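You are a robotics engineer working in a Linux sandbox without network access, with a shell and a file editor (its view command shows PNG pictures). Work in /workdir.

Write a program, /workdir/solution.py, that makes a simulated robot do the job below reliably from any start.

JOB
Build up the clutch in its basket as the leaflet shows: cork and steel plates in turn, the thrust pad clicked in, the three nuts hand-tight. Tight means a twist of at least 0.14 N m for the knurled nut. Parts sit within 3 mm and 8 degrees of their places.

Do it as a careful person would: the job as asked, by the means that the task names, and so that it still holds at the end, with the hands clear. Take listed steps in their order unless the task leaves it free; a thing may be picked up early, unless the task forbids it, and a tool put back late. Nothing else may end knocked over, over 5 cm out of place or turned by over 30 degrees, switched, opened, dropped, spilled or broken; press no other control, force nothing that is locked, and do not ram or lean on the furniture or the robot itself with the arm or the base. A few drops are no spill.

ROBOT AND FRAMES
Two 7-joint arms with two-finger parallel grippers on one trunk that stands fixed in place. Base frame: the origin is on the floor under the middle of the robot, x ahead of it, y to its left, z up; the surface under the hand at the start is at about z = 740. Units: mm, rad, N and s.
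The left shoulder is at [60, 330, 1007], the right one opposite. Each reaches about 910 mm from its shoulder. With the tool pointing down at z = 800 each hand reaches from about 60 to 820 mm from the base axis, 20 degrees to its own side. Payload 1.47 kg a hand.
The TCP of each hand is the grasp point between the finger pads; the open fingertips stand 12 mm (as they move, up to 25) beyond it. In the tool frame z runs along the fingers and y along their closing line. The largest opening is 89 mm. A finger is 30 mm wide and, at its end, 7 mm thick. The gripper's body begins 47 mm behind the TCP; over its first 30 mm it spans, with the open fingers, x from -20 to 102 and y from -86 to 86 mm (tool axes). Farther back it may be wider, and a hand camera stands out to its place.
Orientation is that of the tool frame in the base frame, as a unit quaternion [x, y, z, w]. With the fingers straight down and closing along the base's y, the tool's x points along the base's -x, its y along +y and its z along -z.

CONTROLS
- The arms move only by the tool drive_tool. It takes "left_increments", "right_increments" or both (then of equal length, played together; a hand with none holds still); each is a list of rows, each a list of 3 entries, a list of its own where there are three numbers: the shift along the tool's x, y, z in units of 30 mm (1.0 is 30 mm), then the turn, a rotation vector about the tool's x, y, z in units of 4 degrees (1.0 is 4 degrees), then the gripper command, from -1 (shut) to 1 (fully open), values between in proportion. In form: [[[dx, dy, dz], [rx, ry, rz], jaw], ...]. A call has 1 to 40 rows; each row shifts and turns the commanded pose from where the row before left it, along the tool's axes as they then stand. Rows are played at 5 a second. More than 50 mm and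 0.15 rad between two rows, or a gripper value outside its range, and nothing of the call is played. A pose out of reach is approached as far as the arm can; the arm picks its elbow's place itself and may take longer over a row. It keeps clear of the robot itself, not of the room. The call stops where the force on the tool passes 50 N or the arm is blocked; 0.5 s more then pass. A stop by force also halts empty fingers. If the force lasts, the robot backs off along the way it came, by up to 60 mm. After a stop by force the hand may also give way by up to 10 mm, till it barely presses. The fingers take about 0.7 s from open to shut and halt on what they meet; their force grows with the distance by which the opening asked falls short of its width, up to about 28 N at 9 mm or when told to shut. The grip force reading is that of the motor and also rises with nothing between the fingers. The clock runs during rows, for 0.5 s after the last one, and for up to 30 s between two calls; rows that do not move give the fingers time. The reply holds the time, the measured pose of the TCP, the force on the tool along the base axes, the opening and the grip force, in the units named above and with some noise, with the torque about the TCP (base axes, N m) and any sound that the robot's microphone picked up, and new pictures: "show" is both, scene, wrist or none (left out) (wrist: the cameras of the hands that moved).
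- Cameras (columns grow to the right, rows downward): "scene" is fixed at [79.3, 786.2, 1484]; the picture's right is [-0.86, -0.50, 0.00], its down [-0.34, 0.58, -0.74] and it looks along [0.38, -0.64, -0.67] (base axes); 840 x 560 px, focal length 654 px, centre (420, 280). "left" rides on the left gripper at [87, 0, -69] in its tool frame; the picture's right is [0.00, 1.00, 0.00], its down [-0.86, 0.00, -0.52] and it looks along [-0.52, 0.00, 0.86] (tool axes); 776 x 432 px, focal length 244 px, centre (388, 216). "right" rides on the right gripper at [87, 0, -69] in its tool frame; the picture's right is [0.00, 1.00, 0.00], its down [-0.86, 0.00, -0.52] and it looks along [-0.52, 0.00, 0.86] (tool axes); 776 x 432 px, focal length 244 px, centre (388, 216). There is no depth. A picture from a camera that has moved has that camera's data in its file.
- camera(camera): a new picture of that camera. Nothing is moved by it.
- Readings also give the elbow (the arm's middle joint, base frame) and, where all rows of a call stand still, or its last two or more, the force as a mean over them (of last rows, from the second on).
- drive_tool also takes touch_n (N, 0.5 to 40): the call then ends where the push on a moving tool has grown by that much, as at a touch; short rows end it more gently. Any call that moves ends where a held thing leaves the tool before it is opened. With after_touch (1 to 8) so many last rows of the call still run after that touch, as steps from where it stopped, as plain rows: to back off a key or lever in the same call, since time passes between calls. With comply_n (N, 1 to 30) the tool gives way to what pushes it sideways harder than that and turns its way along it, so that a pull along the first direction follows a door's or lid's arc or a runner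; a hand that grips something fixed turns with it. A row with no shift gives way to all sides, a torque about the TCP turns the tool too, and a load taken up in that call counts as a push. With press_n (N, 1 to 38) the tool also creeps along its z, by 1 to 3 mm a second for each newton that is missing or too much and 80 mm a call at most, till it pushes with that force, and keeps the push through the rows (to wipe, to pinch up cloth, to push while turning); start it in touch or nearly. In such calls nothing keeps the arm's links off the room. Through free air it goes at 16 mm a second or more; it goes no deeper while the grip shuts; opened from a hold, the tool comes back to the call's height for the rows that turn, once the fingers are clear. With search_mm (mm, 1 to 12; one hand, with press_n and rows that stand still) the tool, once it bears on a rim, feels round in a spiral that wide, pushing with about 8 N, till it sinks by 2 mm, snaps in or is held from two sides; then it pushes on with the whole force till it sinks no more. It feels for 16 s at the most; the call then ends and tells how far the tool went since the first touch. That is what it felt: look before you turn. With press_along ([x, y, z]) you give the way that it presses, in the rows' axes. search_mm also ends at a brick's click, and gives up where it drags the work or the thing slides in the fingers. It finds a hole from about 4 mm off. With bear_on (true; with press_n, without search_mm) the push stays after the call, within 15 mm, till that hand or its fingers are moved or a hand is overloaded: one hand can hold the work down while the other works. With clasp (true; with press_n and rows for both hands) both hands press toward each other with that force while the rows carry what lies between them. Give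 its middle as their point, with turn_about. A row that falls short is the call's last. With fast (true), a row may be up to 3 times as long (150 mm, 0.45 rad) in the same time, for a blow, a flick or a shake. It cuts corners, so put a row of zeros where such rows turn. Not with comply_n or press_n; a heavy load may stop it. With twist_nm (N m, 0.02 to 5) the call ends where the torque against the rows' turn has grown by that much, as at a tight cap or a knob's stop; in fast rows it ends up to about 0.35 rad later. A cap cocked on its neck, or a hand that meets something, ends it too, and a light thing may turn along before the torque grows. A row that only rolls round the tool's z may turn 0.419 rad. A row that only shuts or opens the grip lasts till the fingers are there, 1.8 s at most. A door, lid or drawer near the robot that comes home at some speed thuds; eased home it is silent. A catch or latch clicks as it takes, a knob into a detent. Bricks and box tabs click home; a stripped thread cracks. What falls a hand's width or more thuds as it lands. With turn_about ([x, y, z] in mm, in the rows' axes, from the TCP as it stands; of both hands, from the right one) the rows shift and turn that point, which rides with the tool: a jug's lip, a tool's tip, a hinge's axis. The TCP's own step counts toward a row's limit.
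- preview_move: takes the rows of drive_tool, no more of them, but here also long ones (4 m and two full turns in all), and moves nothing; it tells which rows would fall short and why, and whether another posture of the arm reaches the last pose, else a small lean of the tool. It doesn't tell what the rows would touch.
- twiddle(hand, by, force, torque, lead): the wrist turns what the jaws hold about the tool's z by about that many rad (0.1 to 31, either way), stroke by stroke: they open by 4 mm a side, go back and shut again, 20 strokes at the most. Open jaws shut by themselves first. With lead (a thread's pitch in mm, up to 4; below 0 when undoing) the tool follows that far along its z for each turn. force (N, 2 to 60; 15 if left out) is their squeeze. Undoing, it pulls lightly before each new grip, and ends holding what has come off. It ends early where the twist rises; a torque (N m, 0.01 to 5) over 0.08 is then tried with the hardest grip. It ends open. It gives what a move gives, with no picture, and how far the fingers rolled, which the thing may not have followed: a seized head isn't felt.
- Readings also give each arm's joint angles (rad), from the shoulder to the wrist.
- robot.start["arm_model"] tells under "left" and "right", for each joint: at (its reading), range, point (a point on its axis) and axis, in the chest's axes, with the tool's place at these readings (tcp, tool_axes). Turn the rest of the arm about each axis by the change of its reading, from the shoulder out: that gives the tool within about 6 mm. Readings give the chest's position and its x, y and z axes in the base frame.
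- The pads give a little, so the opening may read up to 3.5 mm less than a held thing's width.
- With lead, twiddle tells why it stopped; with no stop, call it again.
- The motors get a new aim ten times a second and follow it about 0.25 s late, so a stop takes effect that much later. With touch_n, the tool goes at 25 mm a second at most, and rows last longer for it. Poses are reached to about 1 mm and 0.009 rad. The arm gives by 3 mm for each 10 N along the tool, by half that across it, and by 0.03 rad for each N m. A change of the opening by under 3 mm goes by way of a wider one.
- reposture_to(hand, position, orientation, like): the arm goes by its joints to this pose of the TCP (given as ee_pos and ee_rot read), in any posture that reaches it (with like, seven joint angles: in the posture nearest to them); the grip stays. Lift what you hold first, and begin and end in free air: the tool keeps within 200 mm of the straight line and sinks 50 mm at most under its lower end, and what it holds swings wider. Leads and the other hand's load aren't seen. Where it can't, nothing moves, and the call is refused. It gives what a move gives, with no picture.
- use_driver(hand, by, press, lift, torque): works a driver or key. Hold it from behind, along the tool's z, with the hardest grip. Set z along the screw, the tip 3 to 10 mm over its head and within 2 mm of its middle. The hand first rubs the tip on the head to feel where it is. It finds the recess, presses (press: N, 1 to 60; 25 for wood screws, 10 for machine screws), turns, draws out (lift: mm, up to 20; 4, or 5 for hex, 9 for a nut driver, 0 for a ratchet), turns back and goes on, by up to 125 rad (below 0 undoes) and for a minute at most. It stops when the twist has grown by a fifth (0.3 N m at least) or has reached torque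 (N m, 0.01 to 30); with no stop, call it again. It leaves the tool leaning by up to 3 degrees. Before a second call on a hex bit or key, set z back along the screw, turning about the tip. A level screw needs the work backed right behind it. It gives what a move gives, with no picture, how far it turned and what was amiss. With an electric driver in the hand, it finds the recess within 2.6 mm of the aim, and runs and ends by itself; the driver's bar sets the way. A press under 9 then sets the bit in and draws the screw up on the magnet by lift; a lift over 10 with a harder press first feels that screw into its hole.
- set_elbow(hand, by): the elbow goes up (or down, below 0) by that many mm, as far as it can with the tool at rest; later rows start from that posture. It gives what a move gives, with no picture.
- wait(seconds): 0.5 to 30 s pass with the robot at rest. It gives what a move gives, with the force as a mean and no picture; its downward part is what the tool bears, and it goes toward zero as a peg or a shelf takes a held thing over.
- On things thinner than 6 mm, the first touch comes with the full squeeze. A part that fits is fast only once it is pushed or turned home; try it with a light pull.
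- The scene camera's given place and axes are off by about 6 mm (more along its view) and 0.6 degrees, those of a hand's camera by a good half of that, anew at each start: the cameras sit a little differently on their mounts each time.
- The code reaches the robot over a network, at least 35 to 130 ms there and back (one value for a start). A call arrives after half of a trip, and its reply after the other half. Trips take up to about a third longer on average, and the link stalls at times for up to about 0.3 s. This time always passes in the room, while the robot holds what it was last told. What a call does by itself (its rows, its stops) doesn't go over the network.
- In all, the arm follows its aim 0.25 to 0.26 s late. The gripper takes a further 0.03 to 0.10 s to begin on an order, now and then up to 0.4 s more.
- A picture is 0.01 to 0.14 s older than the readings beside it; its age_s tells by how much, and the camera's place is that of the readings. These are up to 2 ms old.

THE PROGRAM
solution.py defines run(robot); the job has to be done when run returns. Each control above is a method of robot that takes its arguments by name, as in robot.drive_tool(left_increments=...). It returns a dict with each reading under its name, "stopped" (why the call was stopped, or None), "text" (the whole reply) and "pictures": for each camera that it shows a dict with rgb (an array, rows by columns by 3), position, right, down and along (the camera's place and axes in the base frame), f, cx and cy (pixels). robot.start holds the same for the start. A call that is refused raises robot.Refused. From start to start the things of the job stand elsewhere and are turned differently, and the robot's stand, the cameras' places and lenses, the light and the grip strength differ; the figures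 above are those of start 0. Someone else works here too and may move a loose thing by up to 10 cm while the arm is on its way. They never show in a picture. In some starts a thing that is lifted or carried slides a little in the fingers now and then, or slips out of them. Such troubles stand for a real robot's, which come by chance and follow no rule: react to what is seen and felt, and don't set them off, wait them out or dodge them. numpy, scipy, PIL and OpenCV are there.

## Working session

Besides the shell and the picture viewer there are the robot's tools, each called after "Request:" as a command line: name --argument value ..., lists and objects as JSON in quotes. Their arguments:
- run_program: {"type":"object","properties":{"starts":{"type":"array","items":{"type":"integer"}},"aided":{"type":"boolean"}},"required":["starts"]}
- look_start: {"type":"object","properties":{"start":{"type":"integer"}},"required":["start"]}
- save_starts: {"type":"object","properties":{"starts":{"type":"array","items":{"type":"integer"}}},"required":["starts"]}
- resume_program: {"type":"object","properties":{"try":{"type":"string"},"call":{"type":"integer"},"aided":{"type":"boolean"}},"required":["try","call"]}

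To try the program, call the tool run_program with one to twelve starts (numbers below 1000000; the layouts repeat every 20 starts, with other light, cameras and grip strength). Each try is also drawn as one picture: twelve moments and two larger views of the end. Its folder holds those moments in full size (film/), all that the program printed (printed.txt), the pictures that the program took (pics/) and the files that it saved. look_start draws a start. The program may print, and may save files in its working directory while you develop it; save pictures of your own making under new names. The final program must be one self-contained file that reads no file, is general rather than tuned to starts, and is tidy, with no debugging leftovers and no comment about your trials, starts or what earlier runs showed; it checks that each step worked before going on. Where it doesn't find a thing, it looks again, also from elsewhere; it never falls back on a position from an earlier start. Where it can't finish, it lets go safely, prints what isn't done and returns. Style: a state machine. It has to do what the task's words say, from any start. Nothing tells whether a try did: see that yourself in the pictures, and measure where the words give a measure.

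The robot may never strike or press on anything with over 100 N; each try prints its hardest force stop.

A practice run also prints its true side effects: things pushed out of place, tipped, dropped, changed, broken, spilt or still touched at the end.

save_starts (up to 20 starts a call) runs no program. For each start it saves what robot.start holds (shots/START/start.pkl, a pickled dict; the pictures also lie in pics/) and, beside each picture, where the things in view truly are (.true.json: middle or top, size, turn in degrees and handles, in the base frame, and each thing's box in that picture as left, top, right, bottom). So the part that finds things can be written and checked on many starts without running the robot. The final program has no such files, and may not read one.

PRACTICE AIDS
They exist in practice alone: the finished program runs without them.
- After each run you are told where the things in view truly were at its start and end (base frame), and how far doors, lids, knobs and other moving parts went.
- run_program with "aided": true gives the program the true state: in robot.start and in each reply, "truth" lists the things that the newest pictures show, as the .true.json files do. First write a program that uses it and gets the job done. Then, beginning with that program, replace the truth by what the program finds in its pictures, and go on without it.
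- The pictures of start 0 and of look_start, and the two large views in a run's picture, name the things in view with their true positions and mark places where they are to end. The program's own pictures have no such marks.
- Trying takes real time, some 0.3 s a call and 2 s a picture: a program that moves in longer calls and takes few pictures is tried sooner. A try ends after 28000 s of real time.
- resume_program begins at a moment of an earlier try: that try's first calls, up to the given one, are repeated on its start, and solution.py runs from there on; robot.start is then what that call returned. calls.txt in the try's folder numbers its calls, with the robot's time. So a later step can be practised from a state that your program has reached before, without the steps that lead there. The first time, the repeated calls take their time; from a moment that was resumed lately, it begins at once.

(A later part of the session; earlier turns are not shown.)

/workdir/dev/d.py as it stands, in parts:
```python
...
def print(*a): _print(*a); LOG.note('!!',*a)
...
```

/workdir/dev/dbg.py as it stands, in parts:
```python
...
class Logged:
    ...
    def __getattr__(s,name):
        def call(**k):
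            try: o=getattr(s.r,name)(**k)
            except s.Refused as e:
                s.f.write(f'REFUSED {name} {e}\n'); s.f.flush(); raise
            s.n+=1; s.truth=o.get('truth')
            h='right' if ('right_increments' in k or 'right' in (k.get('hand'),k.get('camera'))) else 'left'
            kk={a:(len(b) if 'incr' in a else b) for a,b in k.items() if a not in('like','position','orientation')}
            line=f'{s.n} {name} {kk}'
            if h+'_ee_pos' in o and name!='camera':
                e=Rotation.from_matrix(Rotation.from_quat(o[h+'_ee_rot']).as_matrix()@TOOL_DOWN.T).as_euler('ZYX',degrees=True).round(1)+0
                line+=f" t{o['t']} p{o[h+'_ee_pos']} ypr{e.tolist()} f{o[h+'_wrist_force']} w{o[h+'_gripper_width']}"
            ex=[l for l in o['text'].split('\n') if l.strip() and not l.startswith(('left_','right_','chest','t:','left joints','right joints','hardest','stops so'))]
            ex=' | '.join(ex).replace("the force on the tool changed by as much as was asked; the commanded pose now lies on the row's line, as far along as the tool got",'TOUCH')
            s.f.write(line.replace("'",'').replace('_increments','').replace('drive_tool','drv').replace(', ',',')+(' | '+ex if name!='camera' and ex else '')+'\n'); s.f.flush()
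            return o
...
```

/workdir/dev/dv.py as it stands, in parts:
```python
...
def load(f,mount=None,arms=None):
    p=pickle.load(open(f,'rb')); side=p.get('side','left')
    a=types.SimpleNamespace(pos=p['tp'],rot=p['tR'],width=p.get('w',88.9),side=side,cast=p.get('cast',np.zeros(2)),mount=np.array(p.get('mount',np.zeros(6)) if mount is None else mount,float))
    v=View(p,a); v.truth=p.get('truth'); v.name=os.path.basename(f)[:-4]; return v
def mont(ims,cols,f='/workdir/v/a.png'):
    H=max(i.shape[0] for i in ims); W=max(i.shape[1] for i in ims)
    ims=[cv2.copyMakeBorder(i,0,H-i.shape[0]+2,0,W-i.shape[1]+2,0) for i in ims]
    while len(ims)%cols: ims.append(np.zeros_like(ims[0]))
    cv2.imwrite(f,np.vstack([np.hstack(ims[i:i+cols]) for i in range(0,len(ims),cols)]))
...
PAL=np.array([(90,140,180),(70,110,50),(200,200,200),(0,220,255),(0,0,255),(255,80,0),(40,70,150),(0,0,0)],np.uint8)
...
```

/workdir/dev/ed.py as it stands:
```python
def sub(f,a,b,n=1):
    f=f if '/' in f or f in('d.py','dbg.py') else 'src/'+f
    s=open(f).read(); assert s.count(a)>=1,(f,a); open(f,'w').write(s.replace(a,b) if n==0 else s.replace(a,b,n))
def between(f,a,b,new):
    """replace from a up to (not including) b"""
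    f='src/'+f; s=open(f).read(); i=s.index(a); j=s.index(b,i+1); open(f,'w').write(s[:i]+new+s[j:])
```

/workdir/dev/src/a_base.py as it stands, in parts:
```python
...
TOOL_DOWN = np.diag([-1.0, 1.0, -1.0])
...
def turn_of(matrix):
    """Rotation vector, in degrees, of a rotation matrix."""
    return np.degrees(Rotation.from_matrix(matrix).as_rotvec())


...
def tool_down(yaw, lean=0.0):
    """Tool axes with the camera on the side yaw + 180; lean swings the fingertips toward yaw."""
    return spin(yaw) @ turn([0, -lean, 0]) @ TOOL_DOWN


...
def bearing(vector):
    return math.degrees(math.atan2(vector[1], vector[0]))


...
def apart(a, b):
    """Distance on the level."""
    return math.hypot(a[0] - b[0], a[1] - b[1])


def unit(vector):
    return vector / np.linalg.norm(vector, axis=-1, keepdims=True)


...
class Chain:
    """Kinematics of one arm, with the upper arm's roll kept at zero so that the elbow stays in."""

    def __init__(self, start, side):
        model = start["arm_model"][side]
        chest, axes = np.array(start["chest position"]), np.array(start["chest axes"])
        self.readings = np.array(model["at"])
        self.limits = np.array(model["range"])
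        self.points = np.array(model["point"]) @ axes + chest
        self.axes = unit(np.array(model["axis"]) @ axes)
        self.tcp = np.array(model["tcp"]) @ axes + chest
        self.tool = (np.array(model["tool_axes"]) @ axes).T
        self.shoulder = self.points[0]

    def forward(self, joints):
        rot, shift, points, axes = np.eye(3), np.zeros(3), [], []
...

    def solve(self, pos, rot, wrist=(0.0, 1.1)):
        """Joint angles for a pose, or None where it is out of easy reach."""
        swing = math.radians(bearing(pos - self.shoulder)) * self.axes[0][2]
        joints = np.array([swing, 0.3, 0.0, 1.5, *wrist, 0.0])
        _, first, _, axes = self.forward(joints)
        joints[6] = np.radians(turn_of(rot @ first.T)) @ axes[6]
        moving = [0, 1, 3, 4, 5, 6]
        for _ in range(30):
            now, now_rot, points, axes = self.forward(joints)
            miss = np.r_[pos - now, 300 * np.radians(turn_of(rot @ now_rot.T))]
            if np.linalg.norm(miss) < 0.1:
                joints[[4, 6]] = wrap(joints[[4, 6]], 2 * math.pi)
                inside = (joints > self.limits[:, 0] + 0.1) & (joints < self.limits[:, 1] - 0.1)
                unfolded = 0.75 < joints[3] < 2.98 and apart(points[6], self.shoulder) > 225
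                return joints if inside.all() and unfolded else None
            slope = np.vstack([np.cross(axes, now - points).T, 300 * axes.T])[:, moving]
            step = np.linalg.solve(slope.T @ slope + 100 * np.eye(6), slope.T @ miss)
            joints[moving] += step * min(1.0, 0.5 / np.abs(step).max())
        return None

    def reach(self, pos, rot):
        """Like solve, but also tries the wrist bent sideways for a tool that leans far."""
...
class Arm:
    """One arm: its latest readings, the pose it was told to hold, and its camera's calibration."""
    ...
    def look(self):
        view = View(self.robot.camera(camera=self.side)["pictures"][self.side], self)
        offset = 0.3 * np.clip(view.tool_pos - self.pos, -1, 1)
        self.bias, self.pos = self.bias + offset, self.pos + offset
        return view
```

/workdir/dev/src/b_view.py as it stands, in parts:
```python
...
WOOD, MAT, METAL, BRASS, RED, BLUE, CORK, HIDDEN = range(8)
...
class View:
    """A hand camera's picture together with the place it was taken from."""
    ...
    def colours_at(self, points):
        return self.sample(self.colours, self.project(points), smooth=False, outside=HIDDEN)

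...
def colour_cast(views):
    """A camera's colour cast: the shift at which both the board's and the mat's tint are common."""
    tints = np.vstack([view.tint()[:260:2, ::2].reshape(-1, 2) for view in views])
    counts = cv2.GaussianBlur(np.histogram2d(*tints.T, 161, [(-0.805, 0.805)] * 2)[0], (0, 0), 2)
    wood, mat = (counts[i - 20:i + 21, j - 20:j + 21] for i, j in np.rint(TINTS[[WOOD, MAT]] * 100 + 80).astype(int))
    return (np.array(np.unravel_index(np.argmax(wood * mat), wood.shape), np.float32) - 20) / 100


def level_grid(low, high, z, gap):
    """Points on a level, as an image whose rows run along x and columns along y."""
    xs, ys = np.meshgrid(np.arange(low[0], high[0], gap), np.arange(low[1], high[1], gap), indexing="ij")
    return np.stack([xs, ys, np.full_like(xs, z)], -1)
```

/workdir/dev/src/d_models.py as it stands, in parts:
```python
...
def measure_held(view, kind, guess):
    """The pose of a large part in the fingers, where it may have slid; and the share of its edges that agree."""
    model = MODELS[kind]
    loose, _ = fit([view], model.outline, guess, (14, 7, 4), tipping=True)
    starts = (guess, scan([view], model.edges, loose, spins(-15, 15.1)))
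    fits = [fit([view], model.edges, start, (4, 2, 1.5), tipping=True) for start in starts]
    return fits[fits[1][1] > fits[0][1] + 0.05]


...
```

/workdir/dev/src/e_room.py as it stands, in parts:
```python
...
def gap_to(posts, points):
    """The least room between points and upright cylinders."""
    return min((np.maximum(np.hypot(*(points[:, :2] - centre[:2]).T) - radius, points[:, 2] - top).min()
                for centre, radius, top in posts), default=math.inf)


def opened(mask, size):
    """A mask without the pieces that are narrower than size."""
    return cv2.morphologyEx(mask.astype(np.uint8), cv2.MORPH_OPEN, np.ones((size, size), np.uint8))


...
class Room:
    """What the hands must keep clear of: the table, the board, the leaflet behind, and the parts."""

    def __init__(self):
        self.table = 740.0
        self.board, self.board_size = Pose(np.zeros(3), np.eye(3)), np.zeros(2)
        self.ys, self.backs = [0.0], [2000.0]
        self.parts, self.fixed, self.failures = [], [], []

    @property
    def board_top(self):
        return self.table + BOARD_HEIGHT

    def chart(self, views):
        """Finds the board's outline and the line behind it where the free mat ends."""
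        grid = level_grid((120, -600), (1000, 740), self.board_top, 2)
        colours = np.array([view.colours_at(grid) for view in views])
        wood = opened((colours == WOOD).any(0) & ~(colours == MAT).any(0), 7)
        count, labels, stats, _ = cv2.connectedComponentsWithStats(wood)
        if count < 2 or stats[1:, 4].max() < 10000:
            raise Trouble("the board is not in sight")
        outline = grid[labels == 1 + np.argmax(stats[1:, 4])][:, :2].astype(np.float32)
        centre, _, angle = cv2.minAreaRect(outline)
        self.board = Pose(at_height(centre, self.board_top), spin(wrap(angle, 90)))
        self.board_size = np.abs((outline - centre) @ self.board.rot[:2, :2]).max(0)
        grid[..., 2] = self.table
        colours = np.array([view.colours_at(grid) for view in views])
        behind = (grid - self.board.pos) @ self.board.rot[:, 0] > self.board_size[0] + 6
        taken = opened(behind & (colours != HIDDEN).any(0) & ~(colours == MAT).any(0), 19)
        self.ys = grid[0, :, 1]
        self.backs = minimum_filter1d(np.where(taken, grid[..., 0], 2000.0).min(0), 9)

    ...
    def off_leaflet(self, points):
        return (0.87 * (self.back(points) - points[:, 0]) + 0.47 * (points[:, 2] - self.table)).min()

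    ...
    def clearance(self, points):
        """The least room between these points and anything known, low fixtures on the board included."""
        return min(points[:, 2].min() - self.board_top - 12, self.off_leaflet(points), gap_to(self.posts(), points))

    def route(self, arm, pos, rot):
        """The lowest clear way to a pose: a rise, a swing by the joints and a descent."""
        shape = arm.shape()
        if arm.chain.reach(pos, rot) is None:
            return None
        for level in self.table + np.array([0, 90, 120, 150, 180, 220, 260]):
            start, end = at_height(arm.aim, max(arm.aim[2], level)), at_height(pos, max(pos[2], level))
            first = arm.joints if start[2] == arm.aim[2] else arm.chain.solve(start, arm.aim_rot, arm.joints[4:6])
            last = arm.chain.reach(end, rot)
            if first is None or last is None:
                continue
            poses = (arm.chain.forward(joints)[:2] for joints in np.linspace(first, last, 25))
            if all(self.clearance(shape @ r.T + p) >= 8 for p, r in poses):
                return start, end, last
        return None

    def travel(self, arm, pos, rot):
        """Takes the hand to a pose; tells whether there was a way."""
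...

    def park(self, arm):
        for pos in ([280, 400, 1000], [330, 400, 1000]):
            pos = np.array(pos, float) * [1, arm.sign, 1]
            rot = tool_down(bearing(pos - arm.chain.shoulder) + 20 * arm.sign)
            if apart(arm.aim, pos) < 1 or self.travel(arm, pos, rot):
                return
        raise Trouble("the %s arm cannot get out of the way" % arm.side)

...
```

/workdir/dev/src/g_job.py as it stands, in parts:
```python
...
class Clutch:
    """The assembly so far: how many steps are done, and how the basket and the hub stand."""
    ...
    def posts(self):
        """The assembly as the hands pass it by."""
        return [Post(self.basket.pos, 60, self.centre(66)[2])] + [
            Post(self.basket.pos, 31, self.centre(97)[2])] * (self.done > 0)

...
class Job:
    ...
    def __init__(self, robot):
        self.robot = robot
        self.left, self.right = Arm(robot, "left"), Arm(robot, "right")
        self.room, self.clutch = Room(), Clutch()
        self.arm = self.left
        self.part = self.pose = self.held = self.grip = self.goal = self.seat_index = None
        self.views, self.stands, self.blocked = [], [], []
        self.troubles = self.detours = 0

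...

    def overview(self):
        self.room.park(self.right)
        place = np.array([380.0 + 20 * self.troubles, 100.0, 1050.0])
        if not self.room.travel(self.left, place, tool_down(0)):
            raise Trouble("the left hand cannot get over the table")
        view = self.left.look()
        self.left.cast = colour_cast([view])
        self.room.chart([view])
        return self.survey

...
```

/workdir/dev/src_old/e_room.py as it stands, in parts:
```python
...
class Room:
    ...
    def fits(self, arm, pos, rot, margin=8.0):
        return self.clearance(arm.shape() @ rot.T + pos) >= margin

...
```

View /workdir/runs/019_start24/film.png

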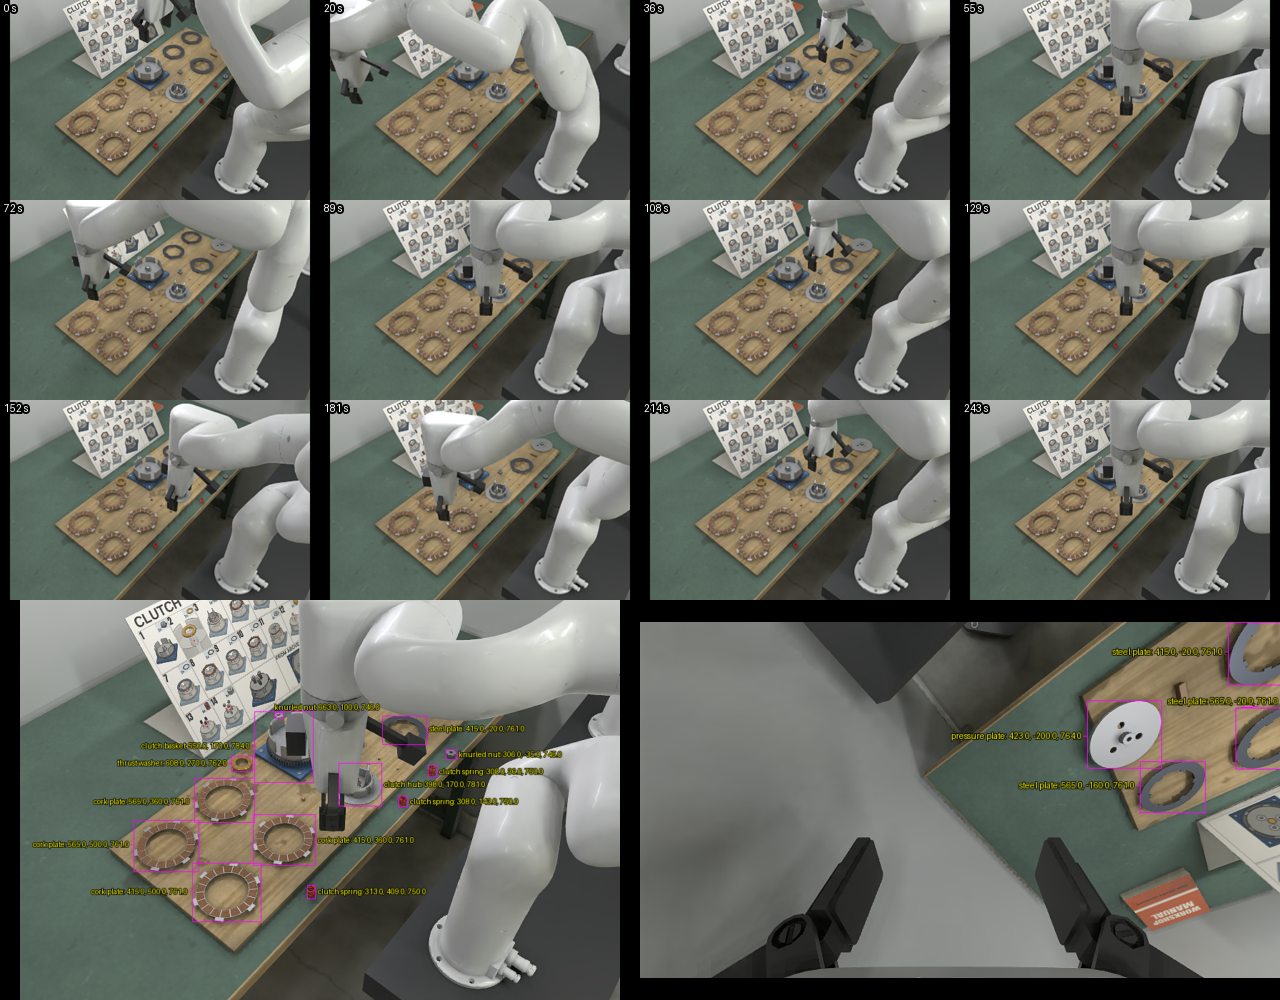

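```bash
cd /workdir/dev; grep -c "left forearm\|left upper\|left .* leant" ../runs/019_*/log.txt | tr '\n' ' '; echo; cat > w1.py <<'E'
from dv import *
import re
ims=[]
for s in (0,1,4,10,16,15):
    st=pickle.load(open(f'/workdir/shots/{s}/start.pkl','rb'))
    V=[]
    for side in('left','right'):
        a=types.SimpleNamespace(width=88.9,mount=np.zeros(6),cast=np.zeros(2)); v=View(st['pictures'][side],a); a.cast=colour_cast([v]); V.append(v)
    grid=level_grid((120,-800),(1000,740),740,2)
    C=np.array([v.colours_at(grid) for v in V]); mat=opened((C==MAT).any(0),9)
    ys=np.where(mat,grid[...,1],999).min(1)
    r=Room(); r.chart(V)
    print(s,'mat edge',np.percentile(ys[ys<0],[5,25,50]),'board',r.board.pos,r.board_size,'R',st['right_ee_pos'],st['right_elbow'],np.round(st['right_joint angles'],2))
    ims.append(cv2.resize(PAL[C[1]][::-1,::-1],None,fx=.5,fy=.5,interpolation=0))
mont(ims,3)
for s in range(20):
    st=pickle.load(open(f'/workdir/shots/{s}/start.pkl','rb')); print(s,st['right_ee_pos'],st['right_elbow'],np.round(st['right_joint angles'][:3],2),st['left_ee_pos'])
E
python3 w1.py; cat > w2.py <<'E'
from dv import *
import re
for s in (22,24,30,36):
    st=pickle.load(open(f'/workdir/shots/{s%20}/start.pkl','rb')); ch=Chain(st,'right'); seen=set()
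    for l in open(f'../runs/019_start{s}/log.txt'):
        if 'hand: right' not in l or 'reposture' not in l: continue
        p=np.array(eval(re.search(r' p(\[.*?\])',l)[1])); e=eval(re.search(r'ypr(\[.*?\])',l)[1])
        R=Rotation.from_euler('ZYX',e,degrees=True).as_matrix()@TOOL_DOWN
        key=tuple((p/15).round())+('leant' in l,)
        if key in seen: continue
        seen.add(key); j=ch.solve(p,R)
        if j is None: continue
        _,_,P,A=ch.forward(j); f=unit(P[4]-P[3])
        print(s,'HIT ' if 'leant' in l else 'free',p,'az %.0f'%bearing(p-ch.shoulder),'elbow',P[3].round(),'lat',A[3].round(2),'fore',f.round(2),(re.search(r'up to \d+',l) or [''])[0])
E
python3 w2.py | sort -k2,2 | awk '$2=="HIT"||NR%2==0' | head -40
```

```text
../runs/019_start20/log.txt:0 ../runs/019_start21/log.txt:0 ../runs/019_start22/log.txt:0 ../runs/019_start24/log.txt:0 ../runs/019_start27/log.txt:0 ../runs/019_start28/log.txt:0 ../runs/019_start30/log.txt:0 ../runs/019_start31/log.txt:0 ../runs/019_start35/log.txt:0 ../runs/019_start36/log.txt:0 ../runs/019_start39/log.txt:0 ../runs/019_start5/log.txt:0 
0 mat edge [-590. -590. -588.] board [492.  71. 752.] [158. 393.] R [403.8, -226.1, 1064.7] [66.1, -475.6, 1264.7] [ 1.35 -0.64 -0.77  2.14 -0.43  1.5  -2.43]
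1 mat edge [-544. -542. -538.] board [394. 118. 752.] [154. 390.] R [381.0, -90.7, 1083.3] [44.0, -357.4, 1302.9] [ 0.8  -0.27 -0.14  1.98 -0.04  1.42 -2.47]
4 mat edge [-484. -484. -484.] board [491. 170. 752.] [157. 390.] R [382.8, -82.7, 1107.3] [49.5, -342.5, 1303.3] [ 0.75 -0.24 -0.09  1.88 -0.02  1.49 -2.47]
10 mat edge [-490. -488. -488.] board [590.87 170.81 752.  ] [158.28 396.7 ] R [379.4, -97.2, 1090.6] [44.6, -359.1, 1301.7] [ 0.8  -0.28 -0.14  1.98 -0.04  1.45 -2.47]
16 mat edge [-488. -488. -486.] board [402. 168. 752.] [144. 394.] R [448.3, -115.0, 1037.5] [76.2, -323.6, 1302.2] [ 0.65 -0.12 -0.13  1.97 -0.02  1.29 -2.62]
15 mat edge [-600. -598. -594.] board [397.  71. 752.] [155. 395.] R [395.3, -240.8, 1092.5] [42.3, -468.6, 1271.4] [ 1.21 -0.62 -0.67  2.09 -0.36  1.56 -2.5 ]
0 [403.8, -226.1, 1064.7] [66.1, -475.6, 1264.7] [ 1.35 -0.64 -0.77] [435.1, 157.9, 1034.0]
1 [381.0, -90.7, 1083.3] [44.0, -357.4, 1302.9] [ 0.8  -0.27 -0.14] [341.7, 191.3, 1112.9]
2 [447.1, -119.1, 1005.2] [77.5, -325.9, 1304.4] [ 0.64 -0.12 -0.14] [391.4, 246.9, 1110.8]
3 [430.7, -169.5, 1067.0] [89.6, -425.9, 1287.0] [ 1.47 -0.44 -0.86] [351.5, 172.8, 1100.3]
4 [382.8, -82.7, 1107.3] [49.5, -342.5, 1303.3] [ 0.75 -0.24 -0.09] [428.3, 255.1, 1027.2]
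5 [344.0, -187.4, 1108.7] [21.3, -450.2, 1276.0] [ 1.08 -0.6  -0.42] [447.0, 119.3, 1020.5]
6 [451.0, -103.3, 1016.2] [81.8, -317.1, 1301.6] [ 0.53 -0.09 -0.  ] [406.9, 220.6, 1066.5]
7 [342.8, -189.2, 1110.8] [23.6, -454.2, 1276.0] [ 1.1  -0.61 -0.43] [382.6, 83.4, 1090.9]
8 [402.3, -228.7, 1060.2] [41.2, -453.2, 1274.9] [ 1.15 -0.56 -0.66] [446.9, 120.3, 1005.8]
9 [375.5, -111.1, 1112.2] [45.4, -374.0, 1301.6] [ 0.93 -0.32 -0.26] [461.9, 236.4, 1031.4]
10 [379.4, -97.2, 1090.6] [44.6, -359.1, 1301.7] [ 0.8  -0.28 -0.14] [398.7, 234.8, 1099.8]
11 [446.0, -124.0, 1038.2] [74.7, -336.2, 1302.5] [ 0.8  -0.15 -0.29] [379.1, 265.7, 1112.5]
12 [410.9, -213.1, 1074.7] [34.8, -414.5, 1292.6] [ 0.97 -0.44 -0.52] [374.0, 115.7, 1081.2]
13 [438.8, -304.2, 1038.9] [31.2, -177.5, 1259.1] [-1.12 -0.64  0.91] [385.1, 71.3, 1088.2]
14 [435.5, -157.6, 1055.1] [94.0, -415.6, 1291.6] [ 1.5  -0.4  -0.89] [424.8, 183.7, 1031.0]
15 [395.3, -240.8, 1092.5] [42.3, -468.6, 1271.4] [ 1.21 -0.62 -0.67] [447.1, 119.4, 1015.1]
16 [448.3, -115.0, 1037.5] [76.2, -323.6, 1302.2] [ 0.65 -0.12 -0.13] [411.3, 355.6, 1054.3]
17 [469.3, -260.1, 1015.6] [74.0, -417.0, 1290.6] [ 1.22 -0.37 -0.92] [425.1, 182.7, 1012.0]
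18 [376.2, -108.6, 1089.4] [42.1, -376.9, 1302.2] [ 0.93 -0.32 -0.26] [414.8, 205.6, 1083.2]
19 [426.3, -180.1, 1061.2] [88.1, -437.5, 1280.9] [ 1.45 -0.48 -0.85] [425.5, 181.9, 1033.3]
22 HIT  [ 279.6 -400.8  999.9] az -18 elbow [-127. -269. 1231.] lat [0.31 0.95 0.  ] fore [ 0.95 -0.31  0.04] up to 12
22 HIT  [ 326.2 -148.9  929.7] az 34 elbow [ -10. -378. 1292.] lat [-0.57  0.82  0.  ] fore [ 0.78  0.53 -0.33] up to 66
22 HIT  [ 333.1 -260.8  971.5] az 14 elbow [ -75. -365. 1270.] lat [-0.25  0.97  0.  ] fore [ 0.96  0.25 -0.15] up to 36
22 HIT  [ 350.7 -220.9  975. ] az 21 elbow [ -42. -370. 1284.] lat [-0.36  0.93  0.  ] fore [ 0.92  0.36 -0.18] up to 54
22 HIT  [ 351.4 -197.   971.7] az 25 elbow [ -30. -372. 1288.] lat [-0.42  0.91  0.  ] fore [ 0.89  0.41 -0.2 ] up to 54
24 HIT  [ 279.8 -400.4 1000.3] az -18 elbow [-126. -269. 1231.] lat [ 0.31  0.95 -0.  ] fore [ 0.95 -0.31  0.05] up to 20
24 HIT  [ 316.2 -145.6  924.8] az 36 elbow [  -9. -380. 1292.] lat [-0.59  0.81 -0.  ] fore [ 0.76  0.56 -0.34] up to 300
24 HIT  [ 325.5 -146.6  930.1] az 35 elbow [ -10. -379. 1292.] lat [-0.57  0.82 -0.  ] fore [ 0.78  0.54 -0.33] up to 68
24 HIT  [ 333.8 -256.6  969.7] az 15 elbow [ -73. -367. 1271.] lat [-0.27  0.96 -0.  ] fore [ 0.95  0.26 -0.15] up to 35
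24 HIT  [ 334.  -264.5  968.8] az 13 elbow [ -74. -364. 1270.] lat [-0.25  0.97 -0.  ] fore [ 0.96  0.25 -0.15] up to 58
24 HIT  [ 350.  -210.9  973.4] az 22 elbow [ -36. -370. 1286.] lat [-0.39  0.92 -0.  ] fore [ 0.91  0.38 -0.18] up to 44
24 HIT  [ 350.  -234.8  976. ] az 18 elbow [ -49. -367. 1281.] lat [-0.32  0.95 -0.  ] fore [ 0.93  0.32 -0.16] up to 21
24 HIT  [ 350.4 -196.7  971.9] az 25 elbow [ -29. -372. 1288.] lat [-0.42  0.91 -0.  ] fore [ 0.89  0.42 -0.19] up to 53
24 HIT  [ 350.7 -225.2  974.6] az 20 elbow [ -44. -368. 1283.] lat [-0.35  0.94 -0.  ] fore [ 0.92  0.34 -0.17] up to 51
30 HIT  [ 279.7 -399.9  999.6] az -18 elbow [-128. -270. 1230.] lat [0.3  0.95 0.  ] fore [ 0.95 -0.3   0.05] up to 34
30 HIT  [ 329.3 -264.7  970.1] az 14 elbow [ -81. -365. 1267.] lat [-0.24  0.97  0.  ] fore [ 0.96  0.24 -0.14] up to 54
30 HIT  [ 331.2 -157.5  932.9] az 32 elbow [ -13. -377. 1292.] lat [-0.54  0.84  0.  ] fore [ 0.8   0.51 -0.32] up to 54
30 HIT  [ 347.2 -204.6  969.4] az 24 elbow [ -35. -373. 1286.] lat [-0.41  0.91  0.  ] fore [ 0.9  0.4 -0.2] up to 81
30 HIT  [ 348.2 -218.   972.4] az 21 elbow [ -42. -370. 1284.] lat [-0.36  0.93  0.  ] fore [ 0.92  0.36 -0.18] up to 48
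30 HIT  [ 384.  -207.4 1085.6] az 21 elbow [ -11. -356. 1295.] lat [-0.34  0.94  0.  ] fore [0.93 0.34 0.11] up to 42
30 HIT  [ 384.8 -200.1 1090.9] az 22 elbow [ -10. -357. 1295.] lat [-0.36  0.93  0.  ] fore [0.93 0.36 0.12] up to 35
30 HIT  [ 385.8 -153.3 1101.3] az 28 elbow [  13. -355. 1300.] lat [-0.47  0.88 -0.  ] fore [0.87 0.46 0.14] up to 34
36 HIT  [ 279.8 -400.3  999.8] az -18 elbow [-126. -270. 1231.] lat [ 0.31  0.95 -0.  ] fore [ 0.95 -0.31  0.04] up to 10
36 HIT  [ 326.1 -154.4  926.7] az 33 elbow [ -13. -379. 1291.] lat [-0.55  0.83  0.  ] fore [ 0.78  0.52 -0.34] up to 52
36 HIT  [ 331.7 -261.5  971.4] az 14 elbow [ -77. -366. 1269.] lat [-0.25  0.97 -0.  ] fore [ 0.96  0.25 -0.14] up to 44
36 HIT  [ 348.8 -240.8  975.1] az 17 elbow [ -52. -366. 1280.] lat [-0.3   0.95  0.  ] fore [ 0.94  0.3  -0.16] up to 23
36 HIT  [ 349.3 -231.3  976.3] az 19 elbow [ -49. -368. 1281.] lat [-0.33  0.94  0.  ] fore [ 0.93  0.32 -0.16] up to 47
36 HIT  [ 385.3 -192.5 1064. ] az 23 elbow [  -7. -358. 1296.] lat [-0.38  0.93  0.  ] fore [0.92 0.38 0.04] up to 58
22 free [ 326.3 -149.   929.8] az 34 elbow [ -10. -378. 1292.] lat [-0.57  0.82  0.  ] fore [ 0.78  0.54 -0.33] 
22 free [ 350.  -227.8  975.8] az 19 elbow [ -45. -368. 1283.] lat [-0.34  0.94  0.  ] fore [ 0.93  0.34 -0.17] 
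22 free [ 393.3 -155.3  924.5] az 28 elbow [  38. -342. 1304.] lat [-0.46  0.89  0.  ] fore [ 0.82  0.43 -0.38] 
22 free [ 518.7 -154.8  924.9] az 21 elbow [ 140. -299. 1292.] lat [-0.36  0.93 -0.  ] fore [ 0.88  0.34 -0.34] 
22 free [269.   45.4 924.8] az 61 elbow [  74. -306. 1303.] lat [-0.87  0.49 -0.  ] fore [ 0.45  0.81 -0.38] 
22 free [517.1  45.4 924.5] az 39 elbow [ 195. -219. 1249.] lat [-0.63  0.77 -0.  ] fore [ 0.75  0.62 -0.22] 
22 free [623.5  32.8 924.7] az 33 elbow [ 265. -198. 1179.] lat [-0.54  0.84 -0.  ] fore [ 0.84  0.54 -0.02] 
24 free [ 316.3 -145.8  925. ] az 36 elbow [  -9. -380. 1292.] lat [-0.59  0.81 -0.  ] fore [ 0.76  0.56 -0.34] 
24 free [ 333.9 -256.8  969.8] az 15 elbow [ -73. -366. 1271.] lat [-0.27  0.96 -0.  ] fore [ 0.95  0.26 -0.15] 
24 free [ 350.7 -225.7  974.7] az 20 elbow [ -44. -368. 1283.] lat [-0.35  0.94 -0.  ] fore [ 0.92  0.34 -0.17] 
24 free [ 514.3 -153.1  925.5] az 21 elbow [ 136. -300. 1293.] lat [-0.36  0.93  0.  ] fore [ 0.88  0.34 -0.34] 
24 free [270.   47.3 924.6] az 61 elbow [  75. -303. 1303.] lat [-0.87  0.49 -0.  ] fore [ 0.45  0.81 -0.37] 
```

View /workdir/v/a.png

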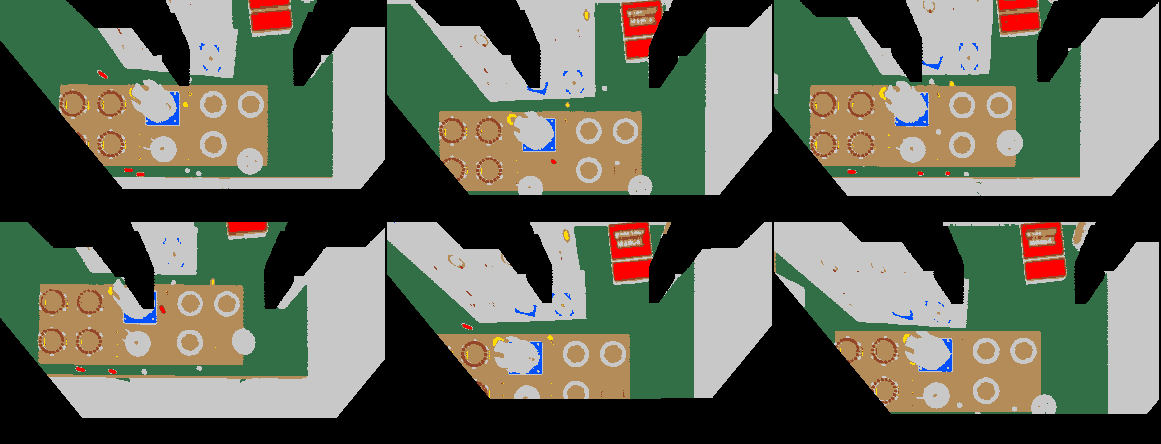

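```bash
cd /workdir/dev; python3 - <<'E'
from ed import *
a='a_base.py'
sub(a,'''    """Kinematics of one arm, with the upper arm's roll kept at zero so that the elbow stays in."""''','''    """Kinematics of one arm, in postures that keep the elbow close to the body."""''')
sub(a,'''        self.shoulder = self.points[0]
''','''        self.shoulder = self.points[0]
        self.beside_wall = side == "right"
''')
between(a,'    def solve(self','        for _ in range(30):','''    def rightmost(self, joints):
        """The least y of the elbow's and the wrist's housings."""
        _, _, points, axes = self.forward(joints)
        return min(points[3, 1] - 90 * abs(axes[3, 1]) - 40, points[4, 1] - 110)

    def solve(self, pos, rot, wrist=(0.0, 1.1)):
        """Joint angles for a pose, or None where it is out of easy reach."""
        out = pos - 250 * rot[:, 2] - self.shoulder
        swing, twist, moving = math.radians(bearing(out)), 0.0, [0, 1, 3, 4, 5, 6]
        if self.beside_wall and swing > 0:  # an elbow that leans back must not swing out
            twist, moving = swing * np.clip((570 - math.hypot(*out[:2])) / 170, 0, 1), [1, 2, 3, 4, 5, 6]
        joints = np.array([swing - twist, 0.3 * (twist == 0), twist, 1.5, *wrist, 0.0])
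        _, first, _, axes = self.forward(joints)
        joints[6] = np.radians(turn_of(rot @ first.T)) @ axes[6]
''')
sub('d_models.py','    return fits[fits[1][1] > fits[0][1] + 0.05]','    return fits[1] if fits[1][1] > fits[0][1] + 0.05 else fits[0]')
e='e_room.py'
sub(e,'''    """What the hands must keep clear of: the table, the board, the leaflet behind, and the parts."""

    def __init__(self):
        self.table = 740.0
''','''    """What the arms must keep clear of: table, board, parts, the leaflet behind and the wall on the right."""

    def __init__(self, wall):
        self.table, self.wall = 740.0, wall
''')
sub(e,'''    def chart(self, views):''','''    def find_wall(self, views):
        """The wall stands where the mat ends on the right."""
        grid = level_grid((200, -800), (800, 0), self.table, 4)
        colours = np.array([view.colours_at(grid) for view in views])
        mat = opened((colours == MAT).any(0) & ~(colours == METAL).any(0), 5)
        self.wall = min(self.wall, np.percentile(np.where(mat, grid[..., 1], 0).min(1), 20))

    def chart(self, views):''')
sub(e,'''        return min(points[:, 2].min() - self.board_top - 12, self.off_leaflet(points), gap_to(self.posts(), points))
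''','''        return min(points[:, 2].min() - self.board_top - 12, points[:, 1].min() - self.wall - 10,
                   self.off_leaflet(points), gap_to(self.posts(), points))
''')
sub(e,'''            poses = (arm.chain.forward(joints)[:2] for joints in np.linspace(first, last, 25))
            if all(self.clearance(shape @ r.T + p) >= 8 for p, r in poses):
''','''            path, limit = np.linspace(first, last, 25), min(self.wall + 15, arm.chain.rightmost(first) - 3)
            if (all(self.clearance(shape @ r.T + p) >= 8 for p, r, _, _ in map(arm.chain.forward, path))
                    and min(map(arm.chain.rightmost, path)) > limit):
''')
between(e,'    def park(self','            if apart(arm.aim, pos)','''    def park(self, arm):
        for x in (280, 330, 420):
            pos = np.array([x, max(400 * arm.sign, self.wall + 145), 1000.0])
            rot = tool_down(bearing(pos - arm.chain.shoulder) + 20 * arm.sign)
''')
g='g_job.py'
sub(g,'self.room, self.clutch = Room(), Clutch()','self.room, self.clutch = Room(self.right.chain.rightmost(self.right.joints) - 20), Clutch()')
sub(g,'''    def overview(self):
        self.room.park(self.right)
''','''    def overview(self):
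        view = self.right.look()
        self.right.cast = colour_cast([view])
        self.room.find_wall([view])
        self.room.travel(self.right, self.right.aim, self.right.aim_rot)
        self.room.park(self.right)
''')
sub('dbg.py',"""            ex=[l for l""","""                if h=='right': line+=f" el{o['right_elbow'][1]:.0f} j{np.round(o['right_joint angles'][:3],1).tolist()}"
            ex=[l for l""")
E
cat > w3.py <<'E'
from dv import *
import random
st=pickle.load(open('/workdir/shots/4/start.pkl','rb')); ch=Chain(st,'right'); print(ch.axes[[0,2]])
for z in (790,925):
  print('z',z)
  for y in range(100,-421,-65):
    row=''
    for x in range(190,800,50):
        p=np.array([x,y,z],float); j=ch.solve(p,tool_down(bearing(p-ch.shoulder)-60))
        row+='%5s'%('.' if j is None else '%.0f'%-ch.rightmost(j))
    print('%5d'%y,row)
class Rb: pass
for s in range(20):
    st=pickle.load(open(f'/workdir/shots/{s}/start.pkl','rb')); rb=Rb(); rb.start=st
    arm=Arm(rb,'right'); r=Room(arm.chain.rightmost(arm.joints)-20); w0=r.wall
    v=View(st['pictures']['right'],arm); arm.cast=colour_cast([v]); r.find_wall([v])
    rt=r.route(arm,arm.aim,arm.aim_rot); o=[]
    if rt:
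        path=np.linspace(arm.joints,rt[2],25); o.append(min(map(arm.chain.rightmost,path))); o.append(max(np.linalg.norm(arm.chain.forward(j)[0]-arm.pos) for j in path)); arm.joints=rt[2]
    pos=np.array([280,max(-400,r.wall+145),1000.]); r2=r.route(arm,pos,tool_down(bearing(pos-arm.chain.shoulder)-20))
    if r2: o.append(min(map(arm.chain.rightmost,np.linspace(arm.joints,r2[2],25))))
    print(s,'%.0f wall %.0f'%(w0,r.wall),rt is not None,r2 is not None,np.round(o))
random.seed(0); W=[];D=[]
while len(W)<200:
    P=[np.array([random.uniform(200,720),random.uniform(-330,50),random.uniform(830,1000)]) for _ in 'ab']
    J=[ch.solve(p,tool_down(random.uniform(0,360))) for p in P]
    if any(j is None for j in J): continue
    path=np.linspace(*J,25); W.append(min(map(ch.rightmost,path))); D.append(min(ch.forward(j)[0][2] for j in path)-min(P[0][2],P[1][2]))
print(np.percentile(W,[0,5,50]),np.percentile(D,[0,5,50]))
E
python3 w3.py
```

```text
[[ 0.    0.    1.  ]
 [-0.17 -0.16  0.97]]
z 790
  100   310  312  310  304  293  278  276  273  270    .    .    .    .
   35   355  363  361  356  347  333  315  308  305  302    .    .    .
  -30   349  369  384  392  388  377  362  344  338  335  331    .    .
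  -95   346  370  391  405  413  409  398  384  369  365  362    .    .
 -160     .  377  402  417  426  429  424  414  400  394  392  389    .
 -225     .    .    .  433  439  443  441  435  427  421  419  417    .
 -290     .    .    .  450  453  454  454  452  449  445  445  444    .
 -355     .    .    .  458  462  464  466  467  468  469  469  470    .
 -420     .    .    .  507  510  513  514  516  517  518  519  520    .
z 925
  100   350  350  346  339  327  311  301  291  279    .    .    .    .
   35   362  372  382  381  374  362  344  331  320  308    .    .    .
  -30   374  381  389  399  404  398  385  367  356  346    .    .    .
  -95   387  394  401  409  416  420  414  402  386  377  369    .    .
 -160     .  409  416  423  428  433  433  426  414  405  398    .    .
 -225     .    .  433  437  441  443  446  443  435  428  424  419    .
 -290     .    .  450  452  453  454  455  454  452  448  447  445    .
 -355     .    .  457  458  459  460  461  464  465  467  468  469    .
 -420     .    .  502  507  510  513  514  516  517  518  519  520    .
0 -602 wall -602 True True [-582.   38. -487.]
1 -485 wall -532 True True [-465.    8. -478.]
2 -464 wall -472 True False [-444.    2.]
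3 -554 wall -584 True True [-534.   37. -487.]
4 -476 wall -484 True False [-456.    7.]
5 -577 wall -580 True True [-557.   21. -487.]
6 -454 wall -548 True True [-434.    1. -487.]
7 -580 wall -584 True True [-560.   22. -487.]
8 -584 wall -596 True True [-564.   25. -487.]
9 -503 wall -536 True True [-483.   12. -481.]
10 -489 wall -489 True False [-469.    9.]
11 -474 wall -528 True True [-454.    4. -475.]
12 -550 wall -550 True True [-530.   15. -487.]
13 -405 wall -584 False True [-487.]
14 -544 wall -544 True True [-524.   35. -486.]
15 -596 wall -596 False True [-580.]
16 -464 wall -488 True False [-444.    2.]
17 -558 wall -580 False True [-555.]
18 -504 wall -536 True True [-484.   13. -481.]
19 -565 wall -576 True True [-545.   38. -487.]
[-460.94 -458.5  -439.38] [-0.37 -0.02 -0.  ]
```

```bash
cd /workdir/dev; ls; wc -l src/*.py; cat w3.py; cat dm.sh mk.sh lg.sh
```

```text
c1.py
cal0.npy
cal1.py
d.py
dbg.py
dm.sh
dv.py
ed.py
lg.sh
lint.py
m1.py
m2.py
m3.py
mk.sh
mont.py
mounts.pkl
s1.py
s2.py
s3.py
show.py
src
src_old
src_v1
t.py
w1.py
w2.py
w3.py
x1.py
x2.py
x3.py
x4.py
x5.py
x6.py
xb.py
xlib.py
xvis.py
  248 src/a_base.py
   89 src/b_view.py
   66 src/c_spot.py
  154 src/d_fit.py
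  169 src/d_models.py
  230 src/e_room.py
  102 src/f_grips.py
  516 src/g_job.py
 1574 total
from dv import *
import random
st=pickle.load(open('/workdir/shots/4/start.pkl','rb')); ch=Chain(st,'right'); print(ch.axes[[0,2]])
for z in (790,925):
  print('z',z)
  for y in range(100,-421,-65):
    row=''
    for x in range(190,800,50):
        p=np.array([x,y,z],float); j=ch.solve(p,tool_down(bearing(p-ch.shoulder)-60))
        row+='%5s'%('.' if j is None else '%.0f'%-ch.rightmost(j))
    print('%5d'%y,row)
class Rb: pass
for s in range(20):
    st=pickle.load(open(f'/workdir/shots/{s}/start.pkl','rb')); rb=Rb(); rb.start=st
    arm=Arm(rb,'right'); r=Room(arm.chain.rightmost(arm.joints)-20); w0=r.wall
    v=View(st['pictures']['right'],arm); arm.cast=colour_cast([v]); r.find_wall([v])
    rt=r.route(arm,arm.aim,arm.aim_rot); o=[]
    if rt:
        path=np.linspace(arm.joints,rt[2],25); o.append(min(map(arm.chain.rightmost,path))); o.append(max(np.linalg.norm(arm.chain.forward(j)[0]-arm.pos) for j in path)); arm.joints=rt[2]
    pos=np.array([280,max(-400,r.wall+145),1000.]); r2=r.route(arm,pos,tool_down(bearing(pos-arm.chain.shoulder)-20))
    if r2: o.append(min(map(arm.chain.rightmost,np.linspace(arm.joints,r2[2],25))))
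    print(s,'%.0f wall %.0f'%(w0,r.wall),rt is not None,r2 is not None,np.round(o))
random.seed(0); W=[];D=[]
while len(W)<200:
    P=[np.array([random.uniform(200,720),random.uniform(-330,50),random.uniform(830,1000)]) for _ in 'ab']
    J=[ch.solve(p,tool_down(random.uniform(0,360))) for p in P]
    if any(j is None for j in J): continue
    path=np.linspace(*J,25); W.append(min(map(ch.rightmost,path))); D.append(min(ch.forward(j)[0][2] for j in path)-min(P[0][2],P[1][2]))
print(np.percentile(W,[0,5,50]),np.percentile(D,[0,5,50]))
#!/bin/bash
# dm.sh [stop step] [resume state file] [extra dev file]
cd /workdir/dev; python3 - "$@" <<'P'
import sys,glob
a=sys.argv[1:]+['']*3
R=repr(sorted(glob.glob('/workdir/runs/'+a[1]))[0]) if a[1] else 'None'
open('/tmp/d_now.py','w').write(open('d.py').read().replace('%STOP%',a[0] or '99').replace('%RESUME%',R).replace('%EXTRA%',open(a[2]).read() if a[2] else '')); print(R)
P
./mk.sh /tmp/d_now.py
#!/bin/bash
# mk.sh [extra dev file]: builds solution.py
cd /workdir/dev; if [ -z "$1" ]; then cat src/*.py > ../solution.py; else cat src/*.py dbg.py $1 > ../solution.py; fi; python3 -m py_compile ../solution.py
#!/bin/bash
# lg.sh run [from] [to]: compact log
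awk -v a=${2:-0} -v b=${3:-99999} '/^[0-9]/{n=$1} n>=a&&n<=b' /workdir/runs/$1/log.txt | grep -v " camera {" | sed -E 's/reposture_to \{hand: (.)[a-z]*\}/rp \1/; s/drv \{(l|r)[a-z]*: /\1{/; s/ t[0-9.]+ p/ /; s/touch_n: /T/; s/ypr//; s/press_along: \[[^]]*\]//; s/turn_about: \[[^]]*\]//; s/ call [0-9]+//' | cut -c1-${W:-260}
```

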